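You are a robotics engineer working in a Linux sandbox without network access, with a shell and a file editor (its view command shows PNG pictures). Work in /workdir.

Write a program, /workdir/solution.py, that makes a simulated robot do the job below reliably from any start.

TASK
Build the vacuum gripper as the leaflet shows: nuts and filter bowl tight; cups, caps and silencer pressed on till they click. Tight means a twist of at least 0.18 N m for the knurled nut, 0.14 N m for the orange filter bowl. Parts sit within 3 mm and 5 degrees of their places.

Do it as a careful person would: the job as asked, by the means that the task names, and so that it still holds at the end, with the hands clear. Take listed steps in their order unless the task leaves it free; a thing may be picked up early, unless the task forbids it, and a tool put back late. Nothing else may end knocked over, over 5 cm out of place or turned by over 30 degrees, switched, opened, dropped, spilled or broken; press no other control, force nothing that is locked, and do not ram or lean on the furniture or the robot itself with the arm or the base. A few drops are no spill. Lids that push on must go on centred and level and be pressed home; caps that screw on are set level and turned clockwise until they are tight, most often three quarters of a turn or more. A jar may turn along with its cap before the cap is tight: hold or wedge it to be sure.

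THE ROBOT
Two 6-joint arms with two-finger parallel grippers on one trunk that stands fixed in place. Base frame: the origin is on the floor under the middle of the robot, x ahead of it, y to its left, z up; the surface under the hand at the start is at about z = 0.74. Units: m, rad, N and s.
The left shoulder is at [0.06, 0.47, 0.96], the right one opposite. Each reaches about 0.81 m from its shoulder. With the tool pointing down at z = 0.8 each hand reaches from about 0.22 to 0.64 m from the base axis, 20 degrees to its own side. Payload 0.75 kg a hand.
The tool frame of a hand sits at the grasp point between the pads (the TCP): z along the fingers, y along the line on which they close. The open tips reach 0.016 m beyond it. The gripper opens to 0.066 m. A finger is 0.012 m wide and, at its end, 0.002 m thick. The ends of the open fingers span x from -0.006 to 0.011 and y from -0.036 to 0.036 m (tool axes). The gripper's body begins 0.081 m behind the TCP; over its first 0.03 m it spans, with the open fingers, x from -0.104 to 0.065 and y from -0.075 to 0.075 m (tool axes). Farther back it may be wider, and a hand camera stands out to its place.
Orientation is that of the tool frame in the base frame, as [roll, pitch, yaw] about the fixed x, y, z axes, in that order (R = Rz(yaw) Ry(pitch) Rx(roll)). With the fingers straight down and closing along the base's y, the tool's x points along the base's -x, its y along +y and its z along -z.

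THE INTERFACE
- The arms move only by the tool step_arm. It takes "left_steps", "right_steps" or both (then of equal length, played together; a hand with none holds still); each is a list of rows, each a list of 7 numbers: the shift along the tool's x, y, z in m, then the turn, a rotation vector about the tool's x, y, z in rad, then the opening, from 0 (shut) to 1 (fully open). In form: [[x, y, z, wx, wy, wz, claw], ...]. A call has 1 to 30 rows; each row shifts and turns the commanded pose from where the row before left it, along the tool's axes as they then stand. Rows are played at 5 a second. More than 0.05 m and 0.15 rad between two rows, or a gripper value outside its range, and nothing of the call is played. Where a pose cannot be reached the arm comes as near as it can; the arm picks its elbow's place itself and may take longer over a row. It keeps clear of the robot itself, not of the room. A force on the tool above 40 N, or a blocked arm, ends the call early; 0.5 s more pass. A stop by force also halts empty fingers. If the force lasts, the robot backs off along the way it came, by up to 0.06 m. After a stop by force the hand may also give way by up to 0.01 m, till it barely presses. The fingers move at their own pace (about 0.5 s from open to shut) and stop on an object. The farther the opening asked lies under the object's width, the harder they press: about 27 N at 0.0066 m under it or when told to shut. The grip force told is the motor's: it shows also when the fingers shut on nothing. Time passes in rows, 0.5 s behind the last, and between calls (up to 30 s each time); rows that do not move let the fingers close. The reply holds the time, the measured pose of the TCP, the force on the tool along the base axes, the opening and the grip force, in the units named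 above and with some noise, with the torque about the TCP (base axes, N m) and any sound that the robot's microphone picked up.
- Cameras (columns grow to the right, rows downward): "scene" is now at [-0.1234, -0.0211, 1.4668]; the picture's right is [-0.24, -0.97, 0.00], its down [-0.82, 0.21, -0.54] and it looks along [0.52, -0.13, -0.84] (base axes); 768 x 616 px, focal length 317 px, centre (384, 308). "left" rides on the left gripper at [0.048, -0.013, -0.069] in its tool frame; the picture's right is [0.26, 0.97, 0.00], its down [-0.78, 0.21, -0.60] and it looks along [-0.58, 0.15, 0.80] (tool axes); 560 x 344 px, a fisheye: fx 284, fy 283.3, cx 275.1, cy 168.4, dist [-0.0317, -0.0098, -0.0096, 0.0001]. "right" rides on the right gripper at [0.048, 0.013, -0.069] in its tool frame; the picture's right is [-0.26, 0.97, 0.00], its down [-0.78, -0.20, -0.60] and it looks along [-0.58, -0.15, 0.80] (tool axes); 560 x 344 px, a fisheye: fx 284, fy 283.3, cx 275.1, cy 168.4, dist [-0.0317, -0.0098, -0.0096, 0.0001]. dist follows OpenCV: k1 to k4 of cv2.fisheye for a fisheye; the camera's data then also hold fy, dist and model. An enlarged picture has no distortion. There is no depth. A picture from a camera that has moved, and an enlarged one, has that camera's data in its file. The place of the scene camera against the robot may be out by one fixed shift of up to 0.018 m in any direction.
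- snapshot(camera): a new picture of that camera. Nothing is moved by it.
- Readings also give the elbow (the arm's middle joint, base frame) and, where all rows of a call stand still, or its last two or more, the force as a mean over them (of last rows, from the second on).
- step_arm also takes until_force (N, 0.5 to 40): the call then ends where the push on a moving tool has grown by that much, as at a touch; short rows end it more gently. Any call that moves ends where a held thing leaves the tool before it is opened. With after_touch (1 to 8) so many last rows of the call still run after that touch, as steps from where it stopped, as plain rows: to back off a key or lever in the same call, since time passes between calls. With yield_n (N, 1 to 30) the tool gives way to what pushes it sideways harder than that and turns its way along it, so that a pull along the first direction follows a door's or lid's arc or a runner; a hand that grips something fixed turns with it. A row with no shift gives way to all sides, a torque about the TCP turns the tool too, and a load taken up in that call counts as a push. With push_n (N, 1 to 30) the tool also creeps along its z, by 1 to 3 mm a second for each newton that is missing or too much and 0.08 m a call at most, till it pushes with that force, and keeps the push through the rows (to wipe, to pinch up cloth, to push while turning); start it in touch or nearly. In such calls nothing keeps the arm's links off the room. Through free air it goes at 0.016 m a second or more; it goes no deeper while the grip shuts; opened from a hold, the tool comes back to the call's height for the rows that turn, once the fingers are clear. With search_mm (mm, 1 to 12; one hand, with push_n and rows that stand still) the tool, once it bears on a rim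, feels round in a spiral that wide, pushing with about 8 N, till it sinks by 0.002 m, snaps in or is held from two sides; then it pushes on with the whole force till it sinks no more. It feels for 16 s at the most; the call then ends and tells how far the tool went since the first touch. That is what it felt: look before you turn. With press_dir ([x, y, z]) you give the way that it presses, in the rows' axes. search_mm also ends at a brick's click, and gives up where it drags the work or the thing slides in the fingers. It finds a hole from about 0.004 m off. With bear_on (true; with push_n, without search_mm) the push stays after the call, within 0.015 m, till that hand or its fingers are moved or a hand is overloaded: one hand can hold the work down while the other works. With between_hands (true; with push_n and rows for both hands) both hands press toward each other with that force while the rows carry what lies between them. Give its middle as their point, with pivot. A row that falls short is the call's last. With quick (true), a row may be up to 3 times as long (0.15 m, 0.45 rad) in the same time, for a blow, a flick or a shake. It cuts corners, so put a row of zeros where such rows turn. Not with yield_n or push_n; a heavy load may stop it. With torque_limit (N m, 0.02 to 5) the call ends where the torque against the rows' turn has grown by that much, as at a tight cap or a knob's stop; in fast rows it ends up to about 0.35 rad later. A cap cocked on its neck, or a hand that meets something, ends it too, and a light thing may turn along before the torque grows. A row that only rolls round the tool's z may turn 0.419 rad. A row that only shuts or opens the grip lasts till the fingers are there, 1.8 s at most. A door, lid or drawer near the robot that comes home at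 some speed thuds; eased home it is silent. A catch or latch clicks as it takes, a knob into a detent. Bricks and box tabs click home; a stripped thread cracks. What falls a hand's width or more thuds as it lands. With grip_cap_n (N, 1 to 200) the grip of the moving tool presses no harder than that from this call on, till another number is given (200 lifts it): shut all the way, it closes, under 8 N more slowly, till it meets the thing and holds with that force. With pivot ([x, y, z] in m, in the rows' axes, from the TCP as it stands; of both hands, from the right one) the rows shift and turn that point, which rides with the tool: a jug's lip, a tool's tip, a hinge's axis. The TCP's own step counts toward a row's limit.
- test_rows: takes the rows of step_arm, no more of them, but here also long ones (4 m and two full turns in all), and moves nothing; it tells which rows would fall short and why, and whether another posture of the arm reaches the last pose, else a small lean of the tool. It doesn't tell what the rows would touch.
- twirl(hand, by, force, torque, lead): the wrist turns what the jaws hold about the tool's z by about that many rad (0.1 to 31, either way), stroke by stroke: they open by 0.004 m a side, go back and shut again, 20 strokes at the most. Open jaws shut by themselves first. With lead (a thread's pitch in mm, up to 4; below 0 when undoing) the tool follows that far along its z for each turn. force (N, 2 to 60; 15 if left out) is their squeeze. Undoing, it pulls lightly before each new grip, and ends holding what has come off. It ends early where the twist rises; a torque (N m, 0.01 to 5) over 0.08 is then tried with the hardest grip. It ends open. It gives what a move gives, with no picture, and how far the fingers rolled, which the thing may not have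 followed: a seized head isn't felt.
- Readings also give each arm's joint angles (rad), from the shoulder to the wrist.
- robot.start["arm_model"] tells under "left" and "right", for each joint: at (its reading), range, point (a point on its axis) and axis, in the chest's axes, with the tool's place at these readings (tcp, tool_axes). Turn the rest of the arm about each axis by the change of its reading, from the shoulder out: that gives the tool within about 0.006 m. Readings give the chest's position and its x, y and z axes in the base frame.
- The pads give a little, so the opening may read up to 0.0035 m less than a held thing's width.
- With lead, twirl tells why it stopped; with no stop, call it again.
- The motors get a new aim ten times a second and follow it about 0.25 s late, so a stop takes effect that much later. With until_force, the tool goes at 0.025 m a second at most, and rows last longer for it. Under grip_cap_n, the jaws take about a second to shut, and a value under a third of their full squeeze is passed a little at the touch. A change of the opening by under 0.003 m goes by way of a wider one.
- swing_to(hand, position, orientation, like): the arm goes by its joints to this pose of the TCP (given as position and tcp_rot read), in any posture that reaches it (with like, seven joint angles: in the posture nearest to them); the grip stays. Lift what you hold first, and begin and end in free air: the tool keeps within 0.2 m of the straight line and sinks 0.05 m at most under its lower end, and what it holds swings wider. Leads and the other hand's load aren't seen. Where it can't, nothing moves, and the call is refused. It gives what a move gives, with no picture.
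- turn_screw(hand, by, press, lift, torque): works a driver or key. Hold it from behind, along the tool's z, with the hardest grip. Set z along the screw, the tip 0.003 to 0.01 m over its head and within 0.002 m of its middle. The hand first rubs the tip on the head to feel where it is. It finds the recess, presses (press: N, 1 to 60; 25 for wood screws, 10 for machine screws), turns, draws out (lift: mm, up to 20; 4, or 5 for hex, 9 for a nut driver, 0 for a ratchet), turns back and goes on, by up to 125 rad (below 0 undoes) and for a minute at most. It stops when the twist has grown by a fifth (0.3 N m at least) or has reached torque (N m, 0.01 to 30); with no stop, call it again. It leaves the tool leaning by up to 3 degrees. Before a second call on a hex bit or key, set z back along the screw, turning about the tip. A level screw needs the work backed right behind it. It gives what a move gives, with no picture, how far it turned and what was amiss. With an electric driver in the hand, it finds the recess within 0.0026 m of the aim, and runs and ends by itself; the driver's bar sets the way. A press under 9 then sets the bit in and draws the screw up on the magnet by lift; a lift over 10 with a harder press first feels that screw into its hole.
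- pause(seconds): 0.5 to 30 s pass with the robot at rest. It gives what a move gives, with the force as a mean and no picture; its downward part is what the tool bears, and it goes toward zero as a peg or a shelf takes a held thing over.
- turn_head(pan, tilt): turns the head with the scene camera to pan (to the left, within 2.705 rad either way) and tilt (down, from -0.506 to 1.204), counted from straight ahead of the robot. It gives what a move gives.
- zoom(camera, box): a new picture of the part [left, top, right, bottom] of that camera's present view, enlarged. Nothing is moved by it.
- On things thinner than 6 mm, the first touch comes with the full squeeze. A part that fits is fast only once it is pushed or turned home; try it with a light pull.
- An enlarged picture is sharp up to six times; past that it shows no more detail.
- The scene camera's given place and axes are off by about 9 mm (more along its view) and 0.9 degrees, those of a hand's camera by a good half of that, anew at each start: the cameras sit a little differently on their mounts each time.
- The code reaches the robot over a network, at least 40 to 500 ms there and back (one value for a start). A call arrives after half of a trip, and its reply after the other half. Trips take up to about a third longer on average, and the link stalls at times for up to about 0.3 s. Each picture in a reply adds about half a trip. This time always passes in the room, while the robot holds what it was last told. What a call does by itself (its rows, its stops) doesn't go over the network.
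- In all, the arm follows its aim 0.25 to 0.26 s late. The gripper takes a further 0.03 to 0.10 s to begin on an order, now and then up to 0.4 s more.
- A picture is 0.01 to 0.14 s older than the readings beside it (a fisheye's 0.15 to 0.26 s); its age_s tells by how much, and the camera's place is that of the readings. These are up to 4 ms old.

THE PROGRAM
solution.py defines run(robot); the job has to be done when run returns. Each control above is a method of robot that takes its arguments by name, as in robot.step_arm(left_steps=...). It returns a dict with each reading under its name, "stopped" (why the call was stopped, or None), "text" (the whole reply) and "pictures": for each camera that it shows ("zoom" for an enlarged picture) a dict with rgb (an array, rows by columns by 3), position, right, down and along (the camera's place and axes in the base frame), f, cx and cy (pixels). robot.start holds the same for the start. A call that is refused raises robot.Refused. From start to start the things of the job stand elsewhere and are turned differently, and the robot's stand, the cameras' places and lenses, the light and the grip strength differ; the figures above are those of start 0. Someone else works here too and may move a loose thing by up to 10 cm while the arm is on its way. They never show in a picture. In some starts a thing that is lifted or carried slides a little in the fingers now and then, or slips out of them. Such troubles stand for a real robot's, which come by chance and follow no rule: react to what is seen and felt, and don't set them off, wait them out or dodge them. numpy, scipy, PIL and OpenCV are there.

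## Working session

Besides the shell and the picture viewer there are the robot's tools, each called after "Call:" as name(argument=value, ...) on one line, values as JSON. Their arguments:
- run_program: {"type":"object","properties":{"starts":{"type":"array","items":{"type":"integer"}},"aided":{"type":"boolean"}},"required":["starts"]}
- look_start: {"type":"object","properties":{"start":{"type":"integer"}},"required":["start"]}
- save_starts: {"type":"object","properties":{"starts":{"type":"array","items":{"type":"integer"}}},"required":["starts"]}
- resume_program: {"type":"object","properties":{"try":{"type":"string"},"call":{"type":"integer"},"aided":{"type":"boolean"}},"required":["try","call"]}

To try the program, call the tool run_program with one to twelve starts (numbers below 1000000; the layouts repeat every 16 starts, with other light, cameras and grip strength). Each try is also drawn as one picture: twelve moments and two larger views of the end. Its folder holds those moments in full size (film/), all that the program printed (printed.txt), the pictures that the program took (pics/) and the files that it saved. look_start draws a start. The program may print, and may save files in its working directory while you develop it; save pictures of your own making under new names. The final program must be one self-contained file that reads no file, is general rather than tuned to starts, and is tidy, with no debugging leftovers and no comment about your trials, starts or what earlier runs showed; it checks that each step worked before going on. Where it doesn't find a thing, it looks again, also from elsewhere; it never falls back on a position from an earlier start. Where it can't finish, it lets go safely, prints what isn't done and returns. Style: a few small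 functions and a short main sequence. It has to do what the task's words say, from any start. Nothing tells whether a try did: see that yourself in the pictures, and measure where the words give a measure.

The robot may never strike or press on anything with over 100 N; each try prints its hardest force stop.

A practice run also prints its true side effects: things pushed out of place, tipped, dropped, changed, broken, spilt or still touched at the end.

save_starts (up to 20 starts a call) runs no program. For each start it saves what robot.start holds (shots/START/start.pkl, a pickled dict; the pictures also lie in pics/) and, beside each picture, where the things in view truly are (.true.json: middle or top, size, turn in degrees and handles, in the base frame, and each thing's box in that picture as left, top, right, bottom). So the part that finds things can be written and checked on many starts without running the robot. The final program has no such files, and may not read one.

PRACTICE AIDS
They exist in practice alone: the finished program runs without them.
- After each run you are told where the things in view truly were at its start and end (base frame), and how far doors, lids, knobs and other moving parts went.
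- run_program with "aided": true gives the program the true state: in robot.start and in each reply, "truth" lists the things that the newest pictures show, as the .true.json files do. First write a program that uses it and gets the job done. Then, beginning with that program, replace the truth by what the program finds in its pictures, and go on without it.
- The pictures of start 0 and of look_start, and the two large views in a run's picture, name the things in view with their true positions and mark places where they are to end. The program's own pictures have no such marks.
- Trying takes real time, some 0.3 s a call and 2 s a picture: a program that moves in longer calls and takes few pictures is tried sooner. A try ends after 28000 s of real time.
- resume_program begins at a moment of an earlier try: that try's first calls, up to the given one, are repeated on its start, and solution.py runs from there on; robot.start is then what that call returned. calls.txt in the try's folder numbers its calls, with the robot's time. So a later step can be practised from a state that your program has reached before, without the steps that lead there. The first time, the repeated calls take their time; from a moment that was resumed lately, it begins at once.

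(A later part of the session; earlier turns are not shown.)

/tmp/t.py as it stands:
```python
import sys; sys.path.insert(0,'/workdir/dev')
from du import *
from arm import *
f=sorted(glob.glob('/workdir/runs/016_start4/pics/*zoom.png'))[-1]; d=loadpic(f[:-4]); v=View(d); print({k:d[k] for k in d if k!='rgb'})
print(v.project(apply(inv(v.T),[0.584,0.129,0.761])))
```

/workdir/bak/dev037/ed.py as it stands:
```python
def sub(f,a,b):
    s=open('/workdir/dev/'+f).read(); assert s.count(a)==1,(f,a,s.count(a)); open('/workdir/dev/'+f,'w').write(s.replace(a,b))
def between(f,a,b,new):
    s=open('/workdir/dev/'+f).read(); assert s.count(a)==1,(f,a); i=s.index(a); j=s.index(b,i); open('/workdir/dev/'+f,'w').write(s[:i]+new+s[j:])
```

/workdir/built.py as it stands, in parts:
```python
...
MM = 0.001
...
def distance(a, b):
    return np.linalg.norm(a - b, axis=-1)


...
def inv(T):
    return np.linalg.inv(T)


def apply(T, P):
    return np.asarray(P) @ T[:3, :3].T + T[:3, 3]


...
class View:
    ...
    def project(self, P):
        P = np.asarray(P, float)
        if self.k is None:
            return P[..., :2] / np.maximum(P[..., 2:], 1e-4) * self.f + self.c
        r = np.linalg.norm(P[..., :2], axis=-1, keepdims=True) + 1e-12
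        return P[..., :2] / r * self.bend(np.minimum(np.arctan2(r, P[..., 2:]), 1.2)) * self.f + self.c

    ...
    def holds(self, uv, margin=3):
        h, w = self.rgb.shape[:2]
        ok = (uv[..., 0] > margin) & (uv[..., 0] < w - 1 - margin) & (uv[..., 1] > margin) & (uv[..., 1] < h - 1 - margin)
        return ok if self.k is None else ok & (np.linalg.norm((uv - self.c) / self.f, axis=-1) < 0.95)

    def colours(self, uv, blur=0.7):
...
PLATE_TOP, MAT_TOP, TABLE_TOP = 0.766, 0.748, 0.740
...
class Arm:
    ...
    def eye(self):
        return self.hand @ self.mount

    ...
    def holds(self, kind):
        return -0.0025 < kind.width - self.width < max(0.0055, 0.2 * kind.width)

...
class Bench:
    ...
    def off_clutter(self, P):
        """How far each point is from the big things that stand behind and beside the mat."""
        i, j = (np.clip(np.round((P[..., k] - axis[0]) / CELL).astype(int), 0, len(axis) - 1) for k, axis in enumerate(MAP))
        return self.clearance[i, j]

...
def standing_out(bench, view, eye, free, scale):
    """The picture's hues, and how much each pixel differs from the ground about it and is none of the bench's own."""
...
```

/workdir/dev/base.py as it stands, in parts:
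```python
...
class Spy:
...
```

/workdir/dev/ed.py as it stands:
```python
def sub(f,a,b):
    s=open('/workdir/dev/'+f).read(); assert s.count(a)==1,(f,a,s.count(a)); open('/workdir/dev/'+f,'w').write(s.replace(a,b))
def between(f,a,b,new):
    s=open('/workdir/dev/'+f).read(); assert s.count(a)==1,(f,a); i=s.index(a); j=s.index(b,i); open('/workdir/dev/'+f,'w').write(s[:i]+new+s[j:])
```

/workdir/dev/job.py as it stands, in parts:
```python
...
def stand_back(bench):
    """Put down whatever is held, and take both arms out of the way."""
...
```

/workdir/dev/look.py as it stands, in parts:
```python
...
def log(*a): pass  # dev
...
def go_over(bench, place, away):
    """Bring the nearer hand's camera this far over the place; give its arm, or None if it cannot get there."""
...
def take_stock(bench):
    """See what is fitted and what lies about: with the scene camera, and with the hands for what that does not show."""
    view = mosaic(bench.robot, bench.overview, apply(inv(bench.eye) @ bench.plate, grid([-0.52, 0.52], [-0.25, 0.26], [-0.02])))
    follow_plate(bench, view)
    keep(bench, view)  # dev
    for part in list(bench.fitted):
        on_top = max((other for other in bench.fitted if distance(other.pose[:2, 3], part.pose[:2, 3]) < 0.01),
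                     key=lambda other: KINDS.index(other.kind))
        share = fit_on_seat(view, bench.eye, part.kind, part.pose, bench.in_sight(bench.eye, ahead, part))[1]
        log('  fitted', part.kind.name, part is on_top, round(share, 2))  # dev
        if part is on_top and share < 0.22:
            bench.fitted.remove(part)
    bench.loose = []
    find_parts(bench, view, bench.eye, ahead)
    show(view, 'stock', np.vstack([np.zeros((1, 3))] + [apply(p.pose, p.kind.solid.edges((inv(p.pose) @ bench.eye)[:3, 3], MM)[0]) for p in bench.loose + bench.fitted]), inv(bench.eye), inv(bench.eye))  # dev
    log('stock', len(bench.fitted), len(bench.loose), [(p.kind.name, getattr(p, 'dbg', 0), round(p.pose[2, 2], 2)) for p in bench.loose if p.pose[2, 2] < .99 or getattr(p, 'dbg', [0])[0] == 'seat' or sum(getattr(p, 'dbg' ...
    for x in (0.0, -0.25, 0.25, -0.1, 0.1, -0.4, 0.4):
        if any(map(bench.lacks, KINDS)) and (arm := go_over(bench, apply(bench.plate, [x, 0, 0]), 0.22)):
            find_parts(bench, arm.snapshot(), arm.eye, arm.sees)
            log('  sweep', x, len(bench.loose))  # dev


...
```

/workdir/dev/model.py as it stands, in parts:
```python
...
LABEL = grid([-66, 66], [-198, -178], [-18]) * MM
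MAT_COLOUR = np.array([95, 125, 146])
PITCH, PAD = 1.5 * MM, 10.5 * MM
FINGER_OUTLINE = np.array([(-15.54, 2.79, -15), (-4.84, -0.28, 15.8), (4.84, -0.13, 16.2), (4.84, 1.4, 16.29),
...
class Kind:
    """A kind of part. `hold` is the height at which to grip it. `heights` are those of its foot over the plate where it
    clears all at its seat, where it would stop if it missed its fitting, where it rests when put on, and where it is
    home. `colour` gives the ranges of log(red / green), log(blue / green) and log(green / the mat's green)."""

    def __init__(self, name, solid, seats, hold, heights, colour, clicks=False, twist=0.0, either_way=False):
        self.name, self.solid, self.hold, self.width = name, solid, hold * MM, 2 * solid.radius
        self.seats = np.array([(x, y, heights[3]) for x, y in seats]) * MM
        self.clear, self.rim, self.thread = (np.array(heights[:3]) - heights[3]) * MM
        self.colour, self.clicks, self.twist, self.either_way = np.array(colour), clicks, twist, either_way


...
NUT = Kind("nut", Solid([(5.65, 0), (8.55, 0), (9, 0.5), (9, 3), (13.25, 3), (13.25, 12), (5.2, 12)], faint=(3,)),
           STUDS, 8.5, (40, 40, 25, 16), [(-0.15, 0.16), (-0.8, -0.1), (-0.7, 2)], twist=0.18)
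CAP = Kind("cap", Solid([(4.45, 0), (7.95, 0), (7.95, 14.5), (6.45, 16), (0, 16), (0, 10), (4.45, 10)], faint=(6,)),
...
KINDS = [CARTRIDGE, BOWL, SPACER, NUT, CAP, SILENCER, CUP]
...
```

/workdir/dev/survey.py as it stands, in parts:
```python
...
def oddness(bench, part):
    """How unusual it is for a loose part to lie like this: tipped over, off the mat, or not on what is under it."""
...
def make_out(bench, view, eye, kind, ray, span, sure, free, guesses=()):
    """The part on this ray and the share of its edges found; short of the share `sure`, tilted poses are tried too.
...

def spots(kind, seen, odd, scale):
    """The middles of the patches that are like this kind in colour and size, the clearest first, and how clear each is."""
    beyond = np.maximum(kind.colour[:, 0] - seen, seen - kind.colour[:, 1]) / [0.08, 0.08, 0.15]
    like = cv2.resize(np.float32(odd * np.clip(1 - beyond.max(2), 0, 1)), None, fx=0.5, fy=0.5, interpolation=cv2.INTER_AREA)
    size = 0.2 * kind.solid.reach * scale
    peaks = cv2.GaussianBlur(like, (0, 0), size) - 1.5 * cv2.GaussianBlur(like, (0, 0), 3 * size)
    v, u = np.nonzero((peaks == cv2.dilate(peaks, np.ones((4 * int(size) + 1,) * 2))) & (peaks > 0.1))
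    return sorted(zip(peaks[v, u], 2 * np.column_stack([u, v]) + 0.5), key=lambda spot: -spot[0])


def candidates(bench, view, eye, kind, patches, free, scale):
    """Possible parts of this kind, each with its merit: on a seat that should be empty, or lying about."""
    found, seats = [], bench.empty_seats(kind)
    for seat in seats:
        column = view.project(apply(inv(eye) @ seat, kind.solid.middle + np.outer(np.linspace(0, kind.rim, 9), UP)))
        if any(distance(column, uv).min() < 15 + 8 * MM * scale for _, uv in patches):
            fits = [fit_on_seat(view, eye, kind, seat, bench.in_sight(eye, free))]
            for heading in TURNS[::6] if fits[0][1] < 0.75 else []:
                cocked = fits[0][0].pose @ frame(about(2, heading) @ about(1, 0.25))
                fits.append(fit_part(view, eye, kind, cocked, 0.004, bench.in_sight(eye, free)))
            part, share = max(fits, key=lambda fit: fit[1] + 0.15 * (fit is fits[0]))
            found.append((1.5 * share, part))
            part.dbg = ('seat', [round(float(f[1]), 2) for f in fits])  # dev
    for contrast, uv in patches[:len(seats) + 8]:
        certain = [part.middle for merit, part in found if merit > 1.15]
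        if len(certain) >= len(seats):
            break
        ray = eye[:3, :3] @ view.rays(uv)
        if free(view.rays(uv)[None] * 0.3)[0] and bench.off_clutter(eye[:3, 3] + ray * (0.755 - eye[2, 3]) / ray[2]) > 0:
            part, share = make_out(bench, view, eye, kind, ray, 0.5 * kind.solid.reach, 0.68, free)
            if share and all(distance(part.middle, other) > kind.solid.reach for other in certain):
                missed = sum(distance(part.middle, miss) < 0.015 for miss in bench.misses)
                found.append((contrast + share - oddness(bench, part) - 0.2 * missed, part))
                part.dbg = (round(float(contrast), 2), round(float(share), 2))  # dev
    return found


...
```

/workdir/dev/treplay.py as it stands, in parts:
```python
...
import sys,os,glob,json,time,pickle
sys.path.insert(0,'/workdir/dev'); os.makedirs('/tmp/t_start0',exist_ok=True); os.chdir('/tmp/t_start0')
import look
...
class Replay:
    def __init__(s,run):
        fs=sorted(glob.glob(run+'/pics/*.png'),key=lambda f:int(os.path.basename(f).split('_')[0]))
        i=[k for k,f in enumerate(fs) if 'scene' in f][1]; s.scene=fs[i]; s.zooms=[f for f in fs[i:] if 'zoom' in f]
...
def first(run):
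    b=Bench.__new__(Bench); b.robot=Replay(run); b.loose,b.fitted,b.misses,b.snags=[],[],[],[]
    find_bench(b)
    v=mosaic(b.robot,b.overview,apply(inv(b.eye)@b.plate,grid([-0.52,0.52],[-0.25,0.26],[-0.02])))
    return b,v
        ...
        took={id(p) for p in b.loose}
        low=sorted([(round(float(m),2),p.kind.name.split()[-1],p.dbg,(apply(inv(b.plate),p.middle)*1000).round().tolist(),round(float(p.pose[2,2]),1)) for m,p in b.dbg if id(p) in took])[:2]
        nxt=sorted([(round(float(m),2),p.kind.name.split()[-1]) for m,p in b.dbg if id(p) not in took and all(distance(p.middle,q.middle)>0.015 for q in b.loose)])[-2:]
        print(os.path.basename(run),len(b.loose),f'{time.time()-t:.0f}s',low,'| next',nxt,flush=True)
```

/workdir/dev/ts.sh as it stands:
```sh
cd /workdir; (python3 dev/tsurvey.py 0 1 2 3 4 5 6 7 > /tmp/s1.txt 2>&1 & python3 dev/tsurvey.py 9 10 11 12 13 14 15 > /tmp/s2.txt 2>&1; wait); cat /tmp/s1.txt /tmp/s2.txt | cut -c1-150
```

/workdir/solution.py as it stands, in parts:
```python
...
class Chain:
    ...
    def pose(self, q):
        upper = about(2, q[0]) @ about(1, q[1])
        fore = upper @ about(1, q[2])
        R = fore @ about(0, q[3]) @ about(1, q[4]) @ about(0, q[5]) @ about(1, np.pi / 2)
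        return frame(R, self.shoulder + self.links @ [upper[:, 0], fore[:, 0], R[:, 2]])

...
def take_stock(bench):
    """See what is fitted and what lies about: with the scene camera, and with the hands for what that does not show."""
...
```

```bash
cd /workdir; R=$(cd runs; ls -d 03[1-3]_* 038_* 039_* 040_* | tr '\n' ' '); echo $R | wc -w; A=$(echo $R | cut -d' ' -f1-12); B=$(echo $R | cut -d' ' -f13-); (python3 dev/treplay.py $A > /tmp/r1.txt 2>&1 & python3 dev/treplay.py $B > /tmp/r2.txt 2>&1; wait); cat /tmp/r1.txt /tmp/r2.txt > /tmp/before.txt; cut -c1-200 /tmp/before.txt
python3 - <<'E'
import sys; sys.path.insert(0,'/workdir/dev')
from ed import sub
sub('model.py','''    home. `colour` gives the ranges of log(red / green), log(blue / green) and log(green / the mat's green)."""''',
'''    home. Each of its `colours` is three ranges: of log(red / green), log(blue / green) and log(green / the mat's green)."""''')
sub('model.py','def __init__(self, name, solid, seats, hold, heights, colour, clicks','def __init__(self, name, solid, seats, hold, heights, colours, clicks')
sub('model.py','self.colour, self.clicks, self.twist, self.either_way = np.array(colour), clicks','self.colours, self.clicks, self.twist, self.either_way = np.reshape(colours, (-1, 3, 2)), clicks')
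sub('model.py','[(-0.15, 0.16), (-0.8, -0.1), (-0.7, 2)], twist=0.18)','[(-0.15, 0.16), (-0.8, -0.1), (-0.7, 2)] + GLARE, twist=0.18)')
sub('model.py','MAT_COLOUR = np.array([95, 125, 146])','MAT_COLOUR = np.array([95, 125, 146])\nGLARE = [(-0.15, 0.1), (-0.1, 0.12), (0.25, 2)]')
sub('survey.py','''    beyond = np.maximum(kind.colour[:, 0] - seen, seen - kind.colour[:, 1]) / [0.08, 0.08, 0.15]
    like = cv2.resize(np.float32(odd * np.clip(1 - beyond.max(2), 0, 1)), None, fx=0.5, fy=0.5, interpolation=cv2.INTER_AREA)
''','''    beyond = np.min([(np.maximum(low - seen, seen - high) / [0.08, 0.08, 0.15]).max(2)
                     for low, high in kind.colours.transpose(0, 2, 1)], axis=0)
    like = cv2.resize(np.float32(odd * np.clip(1 - beyond, 0, 1)), None, fx=0.5, fy=0.5, interpolation=cv2.INTER_AREA)
''')
sub('survey.py','''    for contrast, uv in patches[:len(seats) + 8]:
''','''    rays = [(contrast, eye[:3, :3] @ view.rays(uv)) for contrast, uv in patches if free(view.rays(uv)[None] * 0.3)[0]]
    rays = [(contrast, ray) for contrast, ray in rays if bench.off_clutter(eye[:3, 3] + ray * (0.755 - eye[2, 3]) / ray[2]) > 0]
    for contrast, ray in rays[:len(seats) + 8]:
''')
sub('survey.py','''        ray = eye[:3, :3] @ view.rays(uv)
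        if free(view.rays(uv)[None] * 0.3)[0] and bench.off_clutter(eye[:3, 3] + ray * (0.755 - eye[2, 3]) / ray[2]) > 0:
            part, share = make_out(bench, view, eye, kind, ray, 0.5 * kind.solid.reach, 0.68, free)
            if share and all(distance(part.middle, other) > kind.solid.reach for other in certain):
                missed = sum(distance(part.middle, miss) < 0.015 for miss in bench.misses)
                found.append((contrast + share - oddness(bench, part) - 0.2 * missed, part))
                part.dbg = (round(float(contrast), 2), round(float(share), 2))  # dev
''','''        part, share = make_out(bench, view, eye, kind, ray, 0.5 * kind.solid.reach, 0.68, free)
        if share and all(distance(part.middle, other) > kind.solid.reach for other in certain):
            missed = sum(distance(part.middle, miss) < 0.015 for miss in bench.misses)
            found.append((contrast + share - oddness(bench, part) - 0.2 * missed, part))
            part.dbg = (round(float(contrast), 2), round(float(share), 2))  # dev
''')
sub('look.py','''    for x in (0.0, -0.25, 0.25, -0.1, 0.1, -0.4, 0.4):
        if any(map(bench.lacks, KINDS)) and (arm := go_over(bench, apply(bench.plate, [x, 0, 0]), 0.22)):
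''','''    for x, y in itertools.product((0.0, -0.25, 0.25, -0.1, 0.1, -0.4, 0.4), (0, -0.16)):
        if any(map(bench.lacks, KINDS)) and (arm := go_over(bench, apply(bench.plate, [x, y, 0]), 0.22)):
''')
sub('look.py',"log('  sweep', x, len","log('  sweep', x, y, len")
E
grep -n "\.colour\b" dev/*.py; (python3 dev/treplay.py $A > /tmp/r1.txt 2>&1 & python3 dev/treplay.py $B > /tmp/r2.txt 2>&1; wait); echo AFTER; cat /tmp/r1.txt /tmp/r2.txt | cut -c1-200
```

```text
24
031_start36 17 5s [(1.18, 'bowl', (0.4, 0.78), [-69.0, -160.0, -1.0], 1.0), (1.21, 'cup', (0.48, 0.73), [168.0, 43.0, -5.0], 1.0)] | next [(0.7, 'cartridge'), (0.73, 'nut')]
031_start37 17 9s [(1.05, 'spacer', (0.54, 0.68), [-282.0, 117.0, -10.0], 1.0), (1.1, 'cup', (0.48, 0.72), [289.0, 205.0, -13.0], 1.0)] | next [(0.49, 'nut'), (0.5, 'nut')]
031_start41 17 4s [(1.21, 'cup', (0.51, 0.7), [285.0, -146.0, -5.0], 1.0), (1.21, 'nut', (0.36, 0.85), [-96.0, -168.0, -12.0], 1.0)] | next []
031_start43 16 9s [(1.18, 'nut', (0.26, 0.92), [89.0, -189.0, -12.0], 1.0), (1.21, 'bowl', (0.45, 0.76), [-281.0, -33.0, -2.0], 1.0)] | next [(0.6, 'nut'), (0.76, 'nut')]
032_start44 17 7s [(1.25, 'nut', (0.35, 0.9), [-283.0, -177.0, -12.0], 1.0), (1.26, 'cup', (0.49, 0.77), [-159.0, 35.0, -5.0], 1.0)] | next [(0.29, 'nut'), (0.34, 'spacer')]
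032_start45 17 4s [(1.21, 'cup', (0.48, 0.73), [227.0, 40.0, -5.0], 1.0), (1.21, 'cup', (0.5, 0.71), [276.0, -144.0, -5.0], 1.0)] | next [(0.68, 'cartridge')]
032_start46 16 8s [(1.25, 'cup', (0.53, 0.72), [337.0, -94.0, -5.0], 1.0), (1.26, 'nut', (0.39, 0.86), [-123.0, -120.0, -12.0], 1.0)] | next [(0.42, 'spacer'), (0.63, 'nut')]
032_start47 17 9s [(1.18, 'bowl', (0.46, 0.82), [-284.0, 197.0, -10.0], 1.0), (1.19, 'nut', (0.32, 0.87), [1.0, -156.0, -12.0], 1.0)] | next [(0.3, 'nut'), (0.69, 'nut')]
033_start33 17 4s [(1.21, 'cup', (0.52, 0.69), [290.0, -113.0, -6.0], 1.0), (1.23, 'bowl', (0.54, 0.69), [-340.0, -112.0, -2.0], 1.0)] | next [(0.21, 'nut')]
033_start39 17 22s [(0.98, 'nut', (0.47, 0.7), [-152.0, 121.0, -13.0], -0.7), (1.17, 'cup', (0.52, 0.64), [305.0, -59.0, -6.0], 1.0)] | next [(0.29, 'nut'), (0.58, 'nut')]
033_start40 17 4s [(1.21, 'cup', (0.43, 0.78), [48.0, -182.0, -5.0], 1.0), (1.23, 'cup', (0.52, 0.71), [231.0, -73.0, -6.0], 1.0)] | next [(0.15, 'nut')]
033_start42 17 9s [(1.16, 'bowl', (0.43, 0.86), [-428.0, -11.0, -9.0], 0.0), (1.27, 'nut', (0.37, 0.9), [-302.0, -163.0, -12.0], 1.0)] | next [(0.22, 'nut')]
038_start50 17 14s [(1.19, 'spacer', (0.54, 0.68), [-268.0, 125.0, -18.0], 1.0), (1.2, 'cup', (0.53, 0.66), [239.0, -65.0, -6.0], 1.0)] | next [(0.08, 'nut')]
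038_start55 17 16s [(1.01, 'nut', (0.48, 0.64), [-153.0, 120.0, -17.0], 0.9), (1.17, 'cup', (0.54, 0.64), [305.0, -60.0, -6.0], 1.0)] | next [(0.04, 'nut'), (0.24, 'nut')]
038_start58 17 8s [(1.2, 'bowl', (0.46, 0.86), [-428.0, -11.0, -9.0], 0.0), (1.2, 'cup', (0.49, 0.71), [248.0, -145.0, -6.0], 1.0)] | next [(0.32, 'nut')]
038_start60 17 7s [(1.22, 'nut', (0.35, 0.87), [-283.0, -177.0, -12.0], 1.0), (1.23, 'cup', (0.52, 0.71), [327.0, -87.0, -5.0], 1.0)] | next [(0.11, 'nut'), (0.34, 'spacer')]
039_start51 17 10s [(1.14, 'cup', (0.44, 0.7), [243.0, -23.0, -5.0], 1.0), (1.18, 'cup', (0.51, 0.67), [307.0, -32.0, -6.0], 1.0)] | next [(0.29, 'spacer'), (0.37, 'nut')]
039_start54 17 15s [(0.85, 'cup', (0.43, 0.53), [268.0, 132.0, -12.0], 0.6), (1.09, 'nut', (0.22, 0.87), [-10.0, -153.0, -11.0], 1.0)] | next [(0.68, 'nut'), (0.79, 'cartridge')]
039_start56 16 19s [(1.18, 'cup', (0.51, 0.67), [231.0, -73.0, -5.0], 1.0), (1.2, 'bowl', (0.43, 0.77), [-5.0, -114.0, -2.0], 1.0)] | next [(0.57, 'nut'), (0.73, 'nut')]
039_start63 17 6s [(1.15, 'bowl', (0.46, 0.78), [-284.0, 197.0, -10.0], 1.0), (1.18, 'nut', (0.34, 0.84), [-295.0, -182.0, -12.0], 1.0)] | next [(0.24, 'nut')]
040_start57 16 9s [(1.2, 'cup', (0.5, 0.7), [285.0, -146.0, -6.0], 1.0), (1.23, 'cup', (0.47, 0.76), [-77.0, -98.0, -5.0], 1.0)] | next [(0.49, 'nut'), (0.53, 'nut')]
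040_start59 15 26s [(1.15, 'bowl', (0.42, 0.73), [-281.0, -33.0, -1.0], 1.0), (1.18, 'cup', (0.52, 0.66), [228.0, -32.0, -6.0], 1.0)] | next [(0.55, 'nut'), (0.69, 'nut')]
040_start61 17 3s [(1.18, 'cup', (0.49, 0.7), [227.0, 40.0, -5.0], 1.0), (1.2, 'cup', (0.47, 0.73), [80.0, -132.0, -6.0], 1.0)] | next [(0.33, 'nut')]
040_start62 16 12s [(1.23, 'bowl', (0.43, 0.79), [-383.0, 60.0, -2.0], 1.0), (1.24, 'cup', (0.53, 0.7), [337.0, -93.0, -5.0], 1.0)] | next [(0.58, 'nut'), (0.79, 'spacer')]
AFTER
031_start36 17 6s [(1.18, 'bowl', (0.4, 0.78), [-69.0, -160.0, -1.0], 1.0), (1.21, 'cup', (0.48, 0.73), [168.0, 43.0, -5.0], 1.0)] | next [(0.7, 'cartridge'), (0.73, 'nut')]
031_start37 16 20s [(1.05, 'spacer', (0.54, 0.68), [-282.0, 117.0, -10.0], 1.0), (1.1, 'cup', (0.48, 0.72), [289.0, 205.0, -13.0], 1.0)] | next [(0.54, 'nut'), (0.58, 'nut')]
031_start41 17 5s [(1.21, 'cup', (0.51, 0.7), [285.0, -146.0, -5.0], 1.0), (1.23, 'nut', (0.38, 0.85), [-96.0, -168.0, -12.0], 1.0)] | next []
031_start43 17 15s [(1.13, 'nut', (0.23, 0.9), [-114.0, 99.0, -12.0], 1.0), (1.21, 'bowl', (0.45, 0.76), [-281.0, -33.0, -2.0], 1.0)] | next [(0.76, 'nut'), (0.8, 'nut')]
032_start44 17 9s [(1.24, 'nut', (0.34, 0.9), [-283.0, -177.0, -12.0], 1.0), (1.26, 'cup', (0.49, 0.77), [-159.0, 35.0, -5.0], 1.0)] | next [(0.34, 'spacer'), (0.77, 'nut')]
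032_start45 17 9s [(1.21, 'cup', (0.48, 0.73), [227.0, 40.0, -5.0], 1.0), (1.21, 'cup', (0.5, 0.71), [276.0, -144.0, -5.0], 1.0)] | next [(0.68, 'cartridge'), (0.69, 'nut')]
032_start46 17 5s [(1.22, 'nut', (0.37, 0.86), [-94.0, -167.0, -12.0], 1.0), (1.24, 'nut', (0.38, 0.86), [-123.0, -120.0, -12.0], 1.0)] | next [(0.42, 'spacer')]
032_start47 17 9s [(1.18, 'bowl', (0.46, 0.82), [-284.0, 197.0, -10.0], 1.0), (1.18, 'nut', (0.43, 0.86), [-404.0, -67.0, -14.0], 0.7)] | next [(0.69, 'nut')]
033_start33 17 11s [(1.2, 'nut', (0.29, 0.91), [-170.0, -187.0, -12.0], 1.0), (1.21, 'cup', (0.52, 0.69), [290.0, -113.0, -6.0], 1.0)] | next [(0.21, 'nut'), (0.69, 'nut')]
033_start39 17 37s [(0.96, 'nut', (0.45, 0.7), [-152.0, 121.0, -13.0], -0.7), (1.14, 'nut', (0.26, 0.91), [-42.0, 121.0, -20.0], 1.0)] | next [(0.66, 'nut'), (0.67, 'nut')]
033_start40 17 6s [(1.21, 'cup', (0.43, 0.78), [48.0, -182.0, -5.0], 1.0), (1.23, 'cup', (0.52, 0.71), [231.0, -73.0, -6.0], 1.0)] | next [(0.15, 'nut')]
033_start42 17 19s [(1.16, 'bowl', (0.43, 0.86), [-428.0, -11.0, -9.0], 0.0), (1.27, 'nut', (0.34, 0.93), [-271.0, 98.0, -12.0], 1.0)] | next [(0.71, 'nut'), (0.75, 'nut')]
038_start50 17 18s [(1.15, 'nut', (0.31, 0.95), [-193.0, 119.0, -14.0], 0.7), (1.19, 'spacer', (0.54, 0.68), [-268.0, 125.0, -18.0], 1.0)] | next [(0.32, 'nut'), (0.64, 'nut')]
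038_start55 17 31s [(0.98, 'nut', (0.45, 0.64), [-153.0, 120.0, -17.0], 0.9), (1.1, 'nut', (0.24, 0.89), [-42.0, 121.0, -20.0], 1.0)] | next [(0.59, 'nut'), (0.62, 'nut')]
038_start58 17 19s [(1.2, 'bowl', (0.46, 0.86), [-428.0, -11.0, -9.0], 0.0), (1.2, 'cup', (0.49, 0.71), [248.0, -145.0, -6.0], 1.0)] | next [(0.45, 'nut'), (0.77, 'nut')]
038_start60 17 12s [(1.21, 'nut', (0.34, 0.87), [-283.0, -177.0, -12.0], 1.0), (1.23, 'cup', (0.52, 0.71), [327.0, -87.0, -5.0], 1.0)] | next [(0.34, 'spacer'), (0.79, 'nut')]
039_start51 17 11s [(1.14, 'cup', (0.44, 0.7), [243.0, -23.0, -5.0], 1.0), (1.18, 'cup', (0.51, 0.67), [307.0, -32.0, -6.0], 1.0)] | next [(0.29, 'spacer'), (0.37, 'nut')]
039_start54 17 13s [(0.85, 'cup', (0.43, 0.53), [268.0, 132.0, -12.0], 0.6), (1.23, 'nut', (0.38, 0.85), [-248.0, -143.0, -12.0], 1.0)] | next [(0.53, 'nut'), (0.79, 'cartridge')]
039_start56 17 14s [(1.18, 'cup', (0.51, 0.67), [231.0, -73.0, -5.0], 1.0), (1.2, 'bowl', (0.43, 0.77), [-5.0, -114.0, -2.0], 1.0)] | next [(0.73, 'nut')]
039_start63 17 6s [(1.15, 'bowl', (0.46, 0.78), [-284.0, 197.0, -10.0], 1.0), (1.18, 'nut', (0.32, 0.85), [-295.0, -182.0, -12.0], 1.0)] | next []
040_start57 17 8s [(1.2, 'cup', (0.5, 0.7), [285.0, -146.0, -6.0], 1.0), (1.23, 'cup', (0.47, 0.76), [-77.0, -98.0, -5.0], 1.0)] | next []
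040_start59 17 34s [(1.15, 'bowl', (0.42, 0.73), [-281.0, -33.0, -1.0], 1.0), (1.17, 'nut', (0.24, 0.93), [-114.0, 99.0, -12.0], 1.0)] | next [(0.7, 'nut'), (0.74, 'nut')]
040_start61 17 7s [(1.18, 'cup', (0.49, 0.7), [227.0, 40.0, -5.0], 1.0), (1.2, 'cup', (0.47, 0.73), [80.0, -132.0, -6.0], 1.0)] | next [(0.33, 'nut'), (0.69, 'nut')]
040_start62 17 5s [(1.23, 'bowl', (0.43, 0.79), [-383.0, 60.0, -2.0], 1.0), (1.24, 'cup', (0.53, 0.7), [337.0, -93.0, -5.0], 1.0)] | next [(0.79, 'spacer')]
```

```bash
cd /workdir; cp bak/dev037/model.py dev/model.py; python3 - <<'E'
import sys; sys.path.insert(0,'/workdir/dev')
from ed import sub,between
sub('model.py','MAT_COLOUR = np.array([95, 125, 146])','MAT_COLOUR = np.array([95, 125, 146])\nGLARE = np.array([(-0.15, 0.1), (-0.1, 0.12), (0.2, 2)])')
between('survey.py','def spots(kind, seen, odd, scale):','def candidates(','''def coloured(colour, seen, odd):
    """At half the picture's size, how well each pixel that stands out lies within these ranges of hue."""
    beyond = np.maximum(colour[:, 0] - seen, seen - colour[:, 1]) / [0.08, 0.08, 0.15]
    return cv2.resize(np.float32(odd * np.clip(1 - beyond.max(2), 0, 1)), None, fx=0.5, fy=0.5, interpolation=cv2.INTER_AREA)


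def spots(kind, seen, odd, scale):
    """The middles of the patches that are like this kind in colour and size, the clearest first, and how clear each is.
    The flat top of a nut may mirror a lamp, so glare that adjoins brass may count as brass."""
    size, likes = 0.2 * kind.solid.reach * scale, [coloured(kind.colour, seen, odd)]
    if kind is NUT:
        likes.append(np.maximum(likes[0], coloured(GLARE, seen, odd) * (cv2.GaussianBlur(likes[0], (0, 0), size) > 0.03)))
    peaks = np.max([cv2.GaussianBlur(like, (0, 0), size) - 1.5 * cv2.GaussianBlur(like, (0, 0), 3 * size) for like in likes], 0)
    v, u = np.nonzero((peaks == cv2.dilate(peaks, np.ones((4 * int(size) + 1,) * 2))) & (peaks > 0.1))
    return sorted(zip(peaks[v, u], 2 * np.column_stack([u, v]) + 0.5), key=lambda spot: -spot[0])


''')
sub('treplay.py',"(round(float(m),2),p.kind.name.split()[-1]) for m,p in b.dbg if id(p) not in took","(round(float(m),2),p.kind.name.split()[-1],p.dbg,(apply(inv(b.plate),p.middle)[:2]*1000).round().tolist()) for m,p in b.dbg if id(p) not in took")
sub('treplay.py',"if id(p) in took])[:2]","if id(p) in took and p.kind is NUT])[:1]")
E
R=$(cd runs; ls -d 03[1-3]_* 038_* 039_* 040_* | tr '\n' ' '); A=$(echo $R | cut -d' ' -f1-12); B=$(echo $R | cut -d' ' -f13-); (python3 dev/treplay.py $A > /tmp/r1.txt 2>&1 & python3 dev/treplay.py $B > /tmp/r2.txt 2>&1; wait); cat /tmp/r1.txt /tmp/r2.txt | cut -c1-200
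```

```text
031_start36 17 6s [(1.23, 'nut', (0.39, 0.84), [-205.0, -142.0, -12.0], 1.0)] | next [(0.7, 'cartridge', (0.4, 0.41), [302.0, 124.0]), (0.73, 'nut', (0.42, 0.3), [-61.0, -146.0])]
031_start37 17 15s [(1.13, 'nut', (0.24, 0.88), [-56.0, 109.0, -12.0], 1.0)] | next [(0.56, 'nut', (0.25, 0.42), [-305.0, 118.0]), (0.59, 'nut', (0.22, 0.48), [382.0, 118.0])]
031_start41 17 4s [(1.23, 'nut', (0.38, 0.85), [-96.0, -168.0, -12.0], 1.0)] | next []
031_start43 17 13s [(1.21, 'nut', (0.3, 0.91), [89.0, -189.0, -12.0], 1.0)] | next [(0.8, 'nut', (0.37, 0.54), [215.0, 117.0]), (0.83, 'nut', (0.37, 0.56), [68.0, 117.0])]
032_start44 17 8s [(1.25, 'nut', (0.35, 0.9), [-283.0, -177.0, -12.0], 1.0)] | next [(0.34, 'spacer', ('seat', [0.23, 0.19, 0.26, 0.31, 0.21, 0.2, 0.28, 0.37, 0.29]), [75.0, 38.0]), (0.77, 'nut', (0.3
032_start45 17 8s [(1.23, 'nut', (0.37, 0.86), [-338.0, -151.0, -12.0], 1.0)] | next [(0.68, 'cartridge', (0.41, 0.38), [252.0, 118.0]), (0.82, 'nut', (0.42, 0.56), [251.0, 110.0])]
032_start46 17 5s [(1.23, 'nut', (0.37, 0.86), [-94.0, -167.0, -12.0], 1.0)] | next [(0.42, 'spacer', ('seat', [0.28, 0.31, 0.19, 0.19, 0.29, 0.34, 0.24, 0.22, 0.27]), [-75.0, 38.0])]
032_start47 17 8s [(1.21, 'nut', (0.34, 0.87), [-295.0, -182.0, -12.0], 1.0)] | next [(0.69, 'nut', (0.43, 0.71), [603.0, -17.0])]
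033_start33 17 4s [(1.25, 'nut', (0.41, 0.84), [79.0, -164.0, -12.0], 1.0)] | next [(0.21, 'nut', ('seat', [0.14, 0.2, 0.17, 0.14, 0.16, 0.2, 0.17, 0.13, 0.17]), [-75.0, 38.0])]
033_start39 17 38s [(0.98, 'nut', (0.47, 0.7), [-152.0, 121.0, -13.0], -0.7)] | next [(0.64, 'nut', (0.35, 0.4), [-12.0, 118.0]), (0.66, 'nut', (0.34, 0.43), [30.0, 118.0])]
033_start40 17 4s [(1.25, 'nut', (0.39, 0.85), [56.0, -119.0, -12.0], 1.0)] | next [(0.15, 'nut', (0.45, 0.53), [698.0, 150.0])]
033_start42 17 16s [(1.27, 'nut', (0.37, 0.9), [-302.0, -163.0, -12.0], 1.0)] | next [(0.53, 'nut', (0.4, 0.16), [-411.0, -51.0]), (0.57, 'nut', (0.37, 0.31), [-412.0, 12.0])]
038_start50 17 19s [(1.21, 'nut', (0.37, 0.96), [-193.0, 119.0, -14.0], 0.7)] | next [(0.32, 'nut', ('seat', [0.21, 0.22, 0.22, 0.19, 0.26, 0.15, 0.16, 0.2, 0.19]), [75.0, 38.0]), (0.71, 'nut', (0.37,
038_start55 17 33s [(1.01, 'nut', (0.48, 0.64), [-153.0, 120.0, -17.0], 0.9)] | next [(0.56, 'nut', (0.44, 0.23), [-395.0, -212.0]), (0.61, 'nut', (0.34, 0.43), [29.0, 111.0])]
038_start58 17 14s [(1.23, 'nut', (0.37, 0.86), [-302.0, -163.0, -12.0], 1.0)] | next [(0.54, 'nut', (0.4, 0.24), [-405.0, -55.0]), (0.76, 'nut', (0.38, 0.49), [295.0, 118.0])]
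038_start60 17 10s [(1.22, 'nut', (0.35, 0.87), [-283.0, -177.0, -12.0], 1.0)] | next [(0.34, 'spacer', ('seat', [0.23, 0.16, 0.18, 0.24, 0.3, 0.25, 0.27, 0.23, 0.18]), [75.0, 38.0]), (0.78, 'nut', (0
039_start51 17 10s [(1.23, 'nut', (0.36, 0.87), [-361.0, -153.0, -12.0], 1.0)] | next [(0.29, 'spacer', ('seat', [0.2, 0.14, 0.21, 0.28, 0.19, 0.19, 0.22, 0.28, 0.27]), [75.0, 38.0]), (0.37, 'nut', (0
039_start54 17 13s [(1.23, 'nut', (0.38, 0.85), [-248.0, -143.0, -12.0], 1.0)] | next [(0.53, 'nut', ('seat', [0.13, 0.35, 0.23, 0.2, 0.22, 0.16, 0.21, 0.15, 0.28]), [82.0, 34.0]), (0.79, 'cartridge',
039_start56 17 9s [(1.25, 'nut', (0.39, 0.86), [-288.0, -72.0, -12.0], 1.0)] | next [(0.73, 'nut', (0.48, 0.41), [1.0, -100.0])]
039_start63 17 5s [(1.18, 'nut', (0.34, 0.84), [-295.0, -182.0, -12.0], 1.0)] | next []
040_start57 17 4s [(1.24, 'nut', (0.36, 0.88), [-96.0, -168.0, -12.0], 1.0)] | next []
040_start59 17 26s [(1.24, 'nut', (0.33, 0.91), [89.0, -189.0, -12.0], 1.0)] | next [(0.74, 'nut', (0.36, 0.5), [215.0, 118.0]), (0.76, 'nut', (0.39, 0.49), [68.0, 118.0])]
040_start61 17 5s [(1.23, 'nut', (0.36, 0.87), [-338.0, -151.0, -12.0], 1.0)] | next [(0.33, 'nut', (0.41, 0.71), [690.0, 144.0]), (0.88, 'nut', (0.42, 0.57), [254.0, 118.0])]
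040_start62 17 5s [(1.25, 'nut', (0.38, 0.87), [-94.0, -167.0, -12.0], 1.0)] | next [(0.79, 'spacer', ('seat', [0.23, 0.53, 0.48, 0.3, 0.41, 0.28, 0.35, 0.36, 0.52]), [-68.0, 38.0])]
```

```bash
cd /workdir; cat > /tmp/th.py <<'E'
import sys; sys.path.insert(0,'/workdir/dev')
from treplay import *
for run,places in (('040_start59',[(89,-189+9,-6),(89+9,-189,-6),(-103+9,-173,-6),(68,125,-26),(215,125,-26),(0,-300,-26)]),('031_start43',[(89+9,-189,-6),(-103+9,-173,-6),(68,125,-26),(215,125,-26)]),('040_start61',[(254,125,-26),(230,125,-26)]),('032_start45',[(251,120,-26),(230,125,-26)]),('040_start62',[(-94+9,-167,-6),(-123+9,-120,-6),(100,125,-26)]),('039_start54',[(-10+9,-153,-6),(100,125,-26)]),('040_start57',[(-96+9,-168,-6),(100,125,-26)]),('039_start56',[(56+9,-119,-6),(100,125,-26)])):
    b,v=first('/workdir/runs/'+run)
    scale = v.f[0] * -b.eye[2, 2] / (b.eye[2, 3] - MAT_TOP)
    seen,odd=standing_out(b,v,b.eye,ahead,scale)
    for p in places:
        uv=v.project(apply(inv(b.eye)@b.plate,np.array(p)*MM)).astype(int)
        if v.holds(uv[None]*1.0)[0]: print(run,p,seen[uv[1]-2:uv[1]+3,uv[0]-2:uv[0]+3].mean((0,1)),odd[uv[1],uv[0]].round(2))
E
python3 /tmp/th.py
```

```text
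040_start59 (89, -180, -6) [-0.05  0.04  0.43] 1.0
040_start59 (98, -189, -6) [-0.05  0.05  0.43] 1.0
040_start59 (-94, -173, -6) [-0.06  0.08  0.43] 1.0
040_start59 (68, 125, -26) [ 0.02 -0.06  0.21] 1.0
040_start59 (215, 125, -26) [ 0.02 -0.05  0.19] 1.0
031_start43 (98, -189, -6) [-0.05 -0.07  0.46] 1.0
031_start43 (-94, -173, -6) [-0.05  0.03  0.47] 1.0
031_start43 (68, 125, -26) [ 0.03 -0.05  0.2 ] 1.0
031_start43 (215, 125, -26) [ 0.03 -0.05  0.21] 1.0
040_start61 (254, 125, -26) [ 0.04 -0.05  0.12] 1.0
040_start61 (230, 125, -26) [-0.03  0.22 -1.02] 1.0
032_start45 (251, 120, -26) [-0.15  0.07 -0.27] 1.0
032_start45 (230, 125, -26) [-0.02  0.22 -1.05] 1.0
040_start62 (-85, -167, -6) [-0.06  0.06  0.42] 1.0
040_start62 (-114, -120, -6) [-0.04 -0.23  0.41] 1.0
040_start62 (100, 125, -26) [ 0.01 -0.05  0.29] 0.0
039_start54 (-1, -153, -6) [-0.1   0.03  0.48] 1.0
039_start54 (100, 125, -26) [ 0.01 -0.05  0.29] 0.33
040_start57 (-87, -168, -6) [0.02 0.   0.51] 1.0
040_start57 (100, 125, -26) [ 0.05 -0.05  0.24] 1.0
039_start56 (65, -119, -6) [ 0.02 -0.26  0.45] 1.0
039_start56 (100, 125, -26) [ 0.04 -0.05  0.2 ] 1.0
```

```bash
cd /workdir; sed -i 's/GLARE = np.array(.*/GLARE = np.array([(-0.15, 0.03), (-0.1, 0.12), (0.38, 2)])/' dev/model.py; R=$(cd runs; ls -d 03[1-3]_* 038_* 039_* 040_* | tr '\n' ' '); A=$(echo $R | cut -d' ' -f1-12); B=$(echo $R | cut -d' ' -f13-); (python3 dev/treplay.py $A > /tmp/r1.txt 2>&1 & python3 dev/treplay.py $B > /tmp/r2.txt 2>&1; wait); cat /tmp/r1.txt /tmp/r2.txt | sed "s/('seat', [^)]*)/seat/g" | cut -c1-190; cd /tmp/w7_start7; python3 t.py 2>&1 | tail -4; cat /workdir/dev/tstock.py
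```

```text
031_start36 17 6s [(1.23, 'nut', (0.39, 0.84), [-205.0, -142.0, -12.0], 1.0)] | next [(0.7, 'cartridge', (0.4, 0.41), [302.0, 124.0]), (0.73, 'nut', (0.42, 0.3), [-61.0, -146.0])]
Traceback (most recent call last):
  File "/workdir/dev/treplay.py", line 27, in <module>
    nxt=sorted([(round(float(m),2),p.kind.name.split()[-1],p.dbg,(apply(inv(b.plate),p.middle)[:2]*1000).round().tolist()) for m,p in b.dbg if id(p) not in took and all(distance(p.middle,q.m
        ~~~~~~^^^^^^^^^^^^^^^^^^^^^^^^^^^^^^^^^^^^^^^^^^^^^^^^^^^^^^^^^^^^^^^^^^^^^^^^^^^^^^^^^^^^^^^^^^^^^^^^^^^^^^^^^^^^^^^^^^^^^^^^^^^^^^^^^^^^^^^^^^^^^^^^^^^^^^^^^^^^^^^^^^^^^^^^^^^^^^^^
TypeError: '<' not supported between instances of 'float' and 'str'
038_start50 17 13s [(1.21, 'nut', (0.37, 0.96), [-193.0, 119.0, -14.0], 0.7)] | next [(0.08, 'nut', (0.38, 0.5), [693.0, 145.0])]
038_start55 17 21s [(1.01, 'nut', (0.48, 0.64), [-153.0, 120.0, -17.0], 0.9)] | next [(0.68, 'nut', (0.23, 0.63), [-160.0, 208.0]), (0.71, 'nut', (0.17, 0.7), [-1.0, 184.0])]
038_start58 17 7s [(1.23, 'nut', (0.37, 0.86), [-302.0, -163.0, -12.0], 1.0)] | next [(0.32, 'nut', (0.45, 0.67), [689.0, 144.0])]
038_start60 17 7s [(1.22, 'nut', (0.35, 0.87), [-283.0, -177.0, -12.0], 1.0)] | next [(0.11, 'nut', (0.41, 0.5), [691.0, 145.0]), (0.34, 'spacer', seat, [75.0, 38.0])]
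039_start51 17 7s [(1.23, 'nut', (0.36, 0.87), [-361.0, -153.0, -12.0], 1.0)] | next [(0.29, 'spacer', seat, [75.0, 38.0]), (0.37, 'nut', (0.42, 0.78), [699.0, 151.0])]
039_start54 17 8s [(1.23, 'nut', (0.38, 0.85), [-248.0, -143.0, -12.0], 1.0)] | next [(0.79, 'cartridge', (0.42, 0.48), [288.0, 124.0])]
039_start56 17 7s [(1.25, 'nut', (0.39, 0.86), [-288.0, -72.0, -12.0], 1.0)] | next [(0.73, 'nut', (0.48, 0.41), [1.0, -100.0])]
039_start63 17 4s [(1.18, 'nut', (0.34, 0.84), [-295.0, -182.0, -12.0], 1.0)] | next []
040_start57 17 4s [(1.24, 'nut', (0.36, 0.88), [-96.0, -168.0, -12.0], 1.0)] | next []
040_start59 17 15s [(1.24, 'nut', (0.4, 0.84), [-104.0, -174.0, -12.0], 1.0)] | next [(0.24, 'cup', seat, [75.0, 38.0]), (0.69, 'nut', (0.48, 0.22), [-284.0, -13.0])]
040_start61 17 4s [(1.23, 'nut', (0.36, 0.87), [-338.0, -151.0, -12.0], 1.0)] | next [(0.33, 'nut', (0.41, 0.71), [690.0, 144.0])]
040_start62 17 6s [(1.25, 'nut', (0.37, 0.88), [-94.0, -167.0, -12.0], 1.0)] | next [(0.79, 'spacer', seat, [-68.0, 38.0])]
[-117.  -91.  -12.] 0.9999998628358365
[-42. 121. -20.] 0.9999980598568015
[-320. -149.  -12.] 0.9999997740392756
[  56. -167.  -12.] -0.999998966891771
import sys,os,glob,time
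sys.path.insert(0,'/workdir/dev'); os.makedirs('/tmp/t_start0',exist_ok=True); os.chdir('/tmp/t_start0')
import base,du,look
from job import *
class R: start=None; Refused=Exception
base.SPY.append(base.Spy(R))
for f in sorted(glob.glob('/workdir/runs/'+sys.argv[1]+'*/cp/*_stock.pkl')):
    b,v=base.Un(open(f,'rb')).load(); v.rgb=np.float32(v.rgb); n=len(b.fitted)
    if len(sys.argv)>2:
        for p in list(b.fitted):
            if not any(o is not p and distance(o.pose[:2,3],p.pose[:2,3])<.01 and KINDS.index(o.kind)>KINDS.index(p.kind) for o in b.fitted) and not p.kind.clicks: b.fitted.remove(p)
    b.loose=[]; t=time.time(); find_parts(b,v,b.eye,ahead)
    print(f[14:],n,len(b.fitted),len(b.loose),f'{time.time()-t:.0f}s',[(p.kind.name,round(m,2),p.dbg,p in b.loose,p in b.fitted) for m,p in b.dbg if (p in b.loose and m<1.1) or (m>0.6 and p.dbg[0]=='seat')],flush=True)
```

```bash
cd /workdir; sed -i 's/p.kind.name.split()\[-1\],p.dbg,(apply(inv(b.plate),p.middle)\[:2\]/p.kind.name.split()[-1],str(p.dbg)[:14],(apply(inv(b.plate),p.middle)[:2]/' dev/treplay.py; R=$(cd runs; ls -d 03[1-3]_* | tr '\n' ' '); A=$(echo $R | cut -d' ' -f2-6); B=$(echo $R | cut -d' ' -f7-); (python3 dev/treplay.py $A > /tmp/r1.txt 2>&1 & python3 dev/treplay.py $B > /tmp/r2.txt 2>&1; wait); cat /tmp/r1.txt /tmp/r2.txt | cut -c1-190
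cat > dev/exp_sweep.py <<'E'
"""Practice only: the scene camera is made to miss the parts at the front of the mat."""
import base, job, look
from job import *
from base import log
def build(bench):
    real=look.find_parts; hidden=[]
    def blind(b,view,eye,free):
        before=list(b.loose); real(b,view,eye,free)
        if free is ahead:
            hidden.extend(p for p in b.loose if apply(inv(b.plate),p.middle)[1]<-0.145)
            b.loose=[p for p in b.loose if p not in hidden]; log('HID',[(p.kind.name,(apply(inv(b.plate),p.middle)*1000).round().tolist()) for p in hidden])
        else:
            for m,p in b.dbg:
                if p in b.loose and p not in before: log('FOUND',p.kind.name,round(m,2),(apply(inv(b.plate),p.middle)*1000).round(),round(p.pose[2,2],2),'off',round(1000*min([distance(p.middle,h.middle) for h in hidden if h.kind is p.kind]+[1])))
    look.find_parts=blind
    stand_back(bench); take_stock(bench)
job.build=build
def run(robot): job.run(base.Spy(robot))
E
printf "import sys\nsys.path.insert(0, '/workdir/dev')\nfrom exp_sweep import run\n" > solution.py
```

```text
031_start37 17 13s [(1.13, 'nut', (0.24, 0.88), [-56.0, 109.0, -12.0], 1.0)] | next [(0.41, 'nut', '(0.2, 0.65)', [600.0, -82.0]), (0.5, 'nut', '(0.22, 0.44)', [279.0, 192.0])]
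031_start41 17 4s [(1.24, 'nut', (0.38, 0.85), [-96.0, -168.0, -12.0], 1.0)] | next []
031_start43 17 5s [(1.23, 'nut', (0.32, 0.91), [89.0, -189.0, -12.0], 1.0)] | next [(0.34, 'cup', "('seat', [0.23", [75.0, 38.0]), (0.76, 'nut', '(0.48, 0.44)', [-289.0, -18.0])]
032_start44 17 6s [(1.25, 'nut', (0.35, 0.9), [-283.0, -177.0, -12.0], 1.0)] | next [(0.29, 'nut', '(0.45, 0.63)', [690.0, 144.0]), (0.34, 'spacer', "('seat', [0.23", [75.0, 38.0])]
032_start45 17 4s [(1.23, 'nut', (0.37, 0.86), [-338.0, -151.0, -12.0], 1.0)] | next [(0.68, 'cartridge', '(0.41, 0.38)', [252.0, 118.0])]
032_start46 17 5s [(1.21, 'nut', (0.35, 0.86), [-94.0, -167.0, -12.0], 1.0)] | next [(0.42, 'spacer', "('seat', [0.28", [-75.0, 38.0])]
032_start47 17 9s [(1.21, 'nut', (0.34, 0.87), [-295.0, -182.0, -12.0], 1.0)] | next [(0.69, 'nut', '(0.43, 0.71)', [603.0, -17.0])]
033_start33 17 4s [(1.25, 'nut', (0.41, 0.84), [79.0, -164.0, -12.0], 1.0)] | next [(0.21, 'nut', "('seat', [0.14", [-75.0, 38.0])]
033_start39 17 24s [(0.98, 'nut', (0.47, 0.7), [-152.0, 121.0, -13.0], -0.7)] | next [(0.56, 'nut', '(0.25, 0.51)', [-160.0, 213.0]), (0.58, 'nut', '(0.27, 0.39)', [-306.0, 112.0])]
033_start40 17 3s [(1.25, 'nut', (0.39, 0.85), [56.0, -119.0, -12.0], 1.0)] | next [(0.15, 'nut', '(0.45, 0.53)', [698.0, 150.0])]
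033_start42 17 7s [(1.27, 'nut', (0.37, 0.9), [-302.0, -163.0, -12.0], 1.0)] | next [(0.22, 'nut', '(0.41, 0.62)', [692.0, 144.0])]
```

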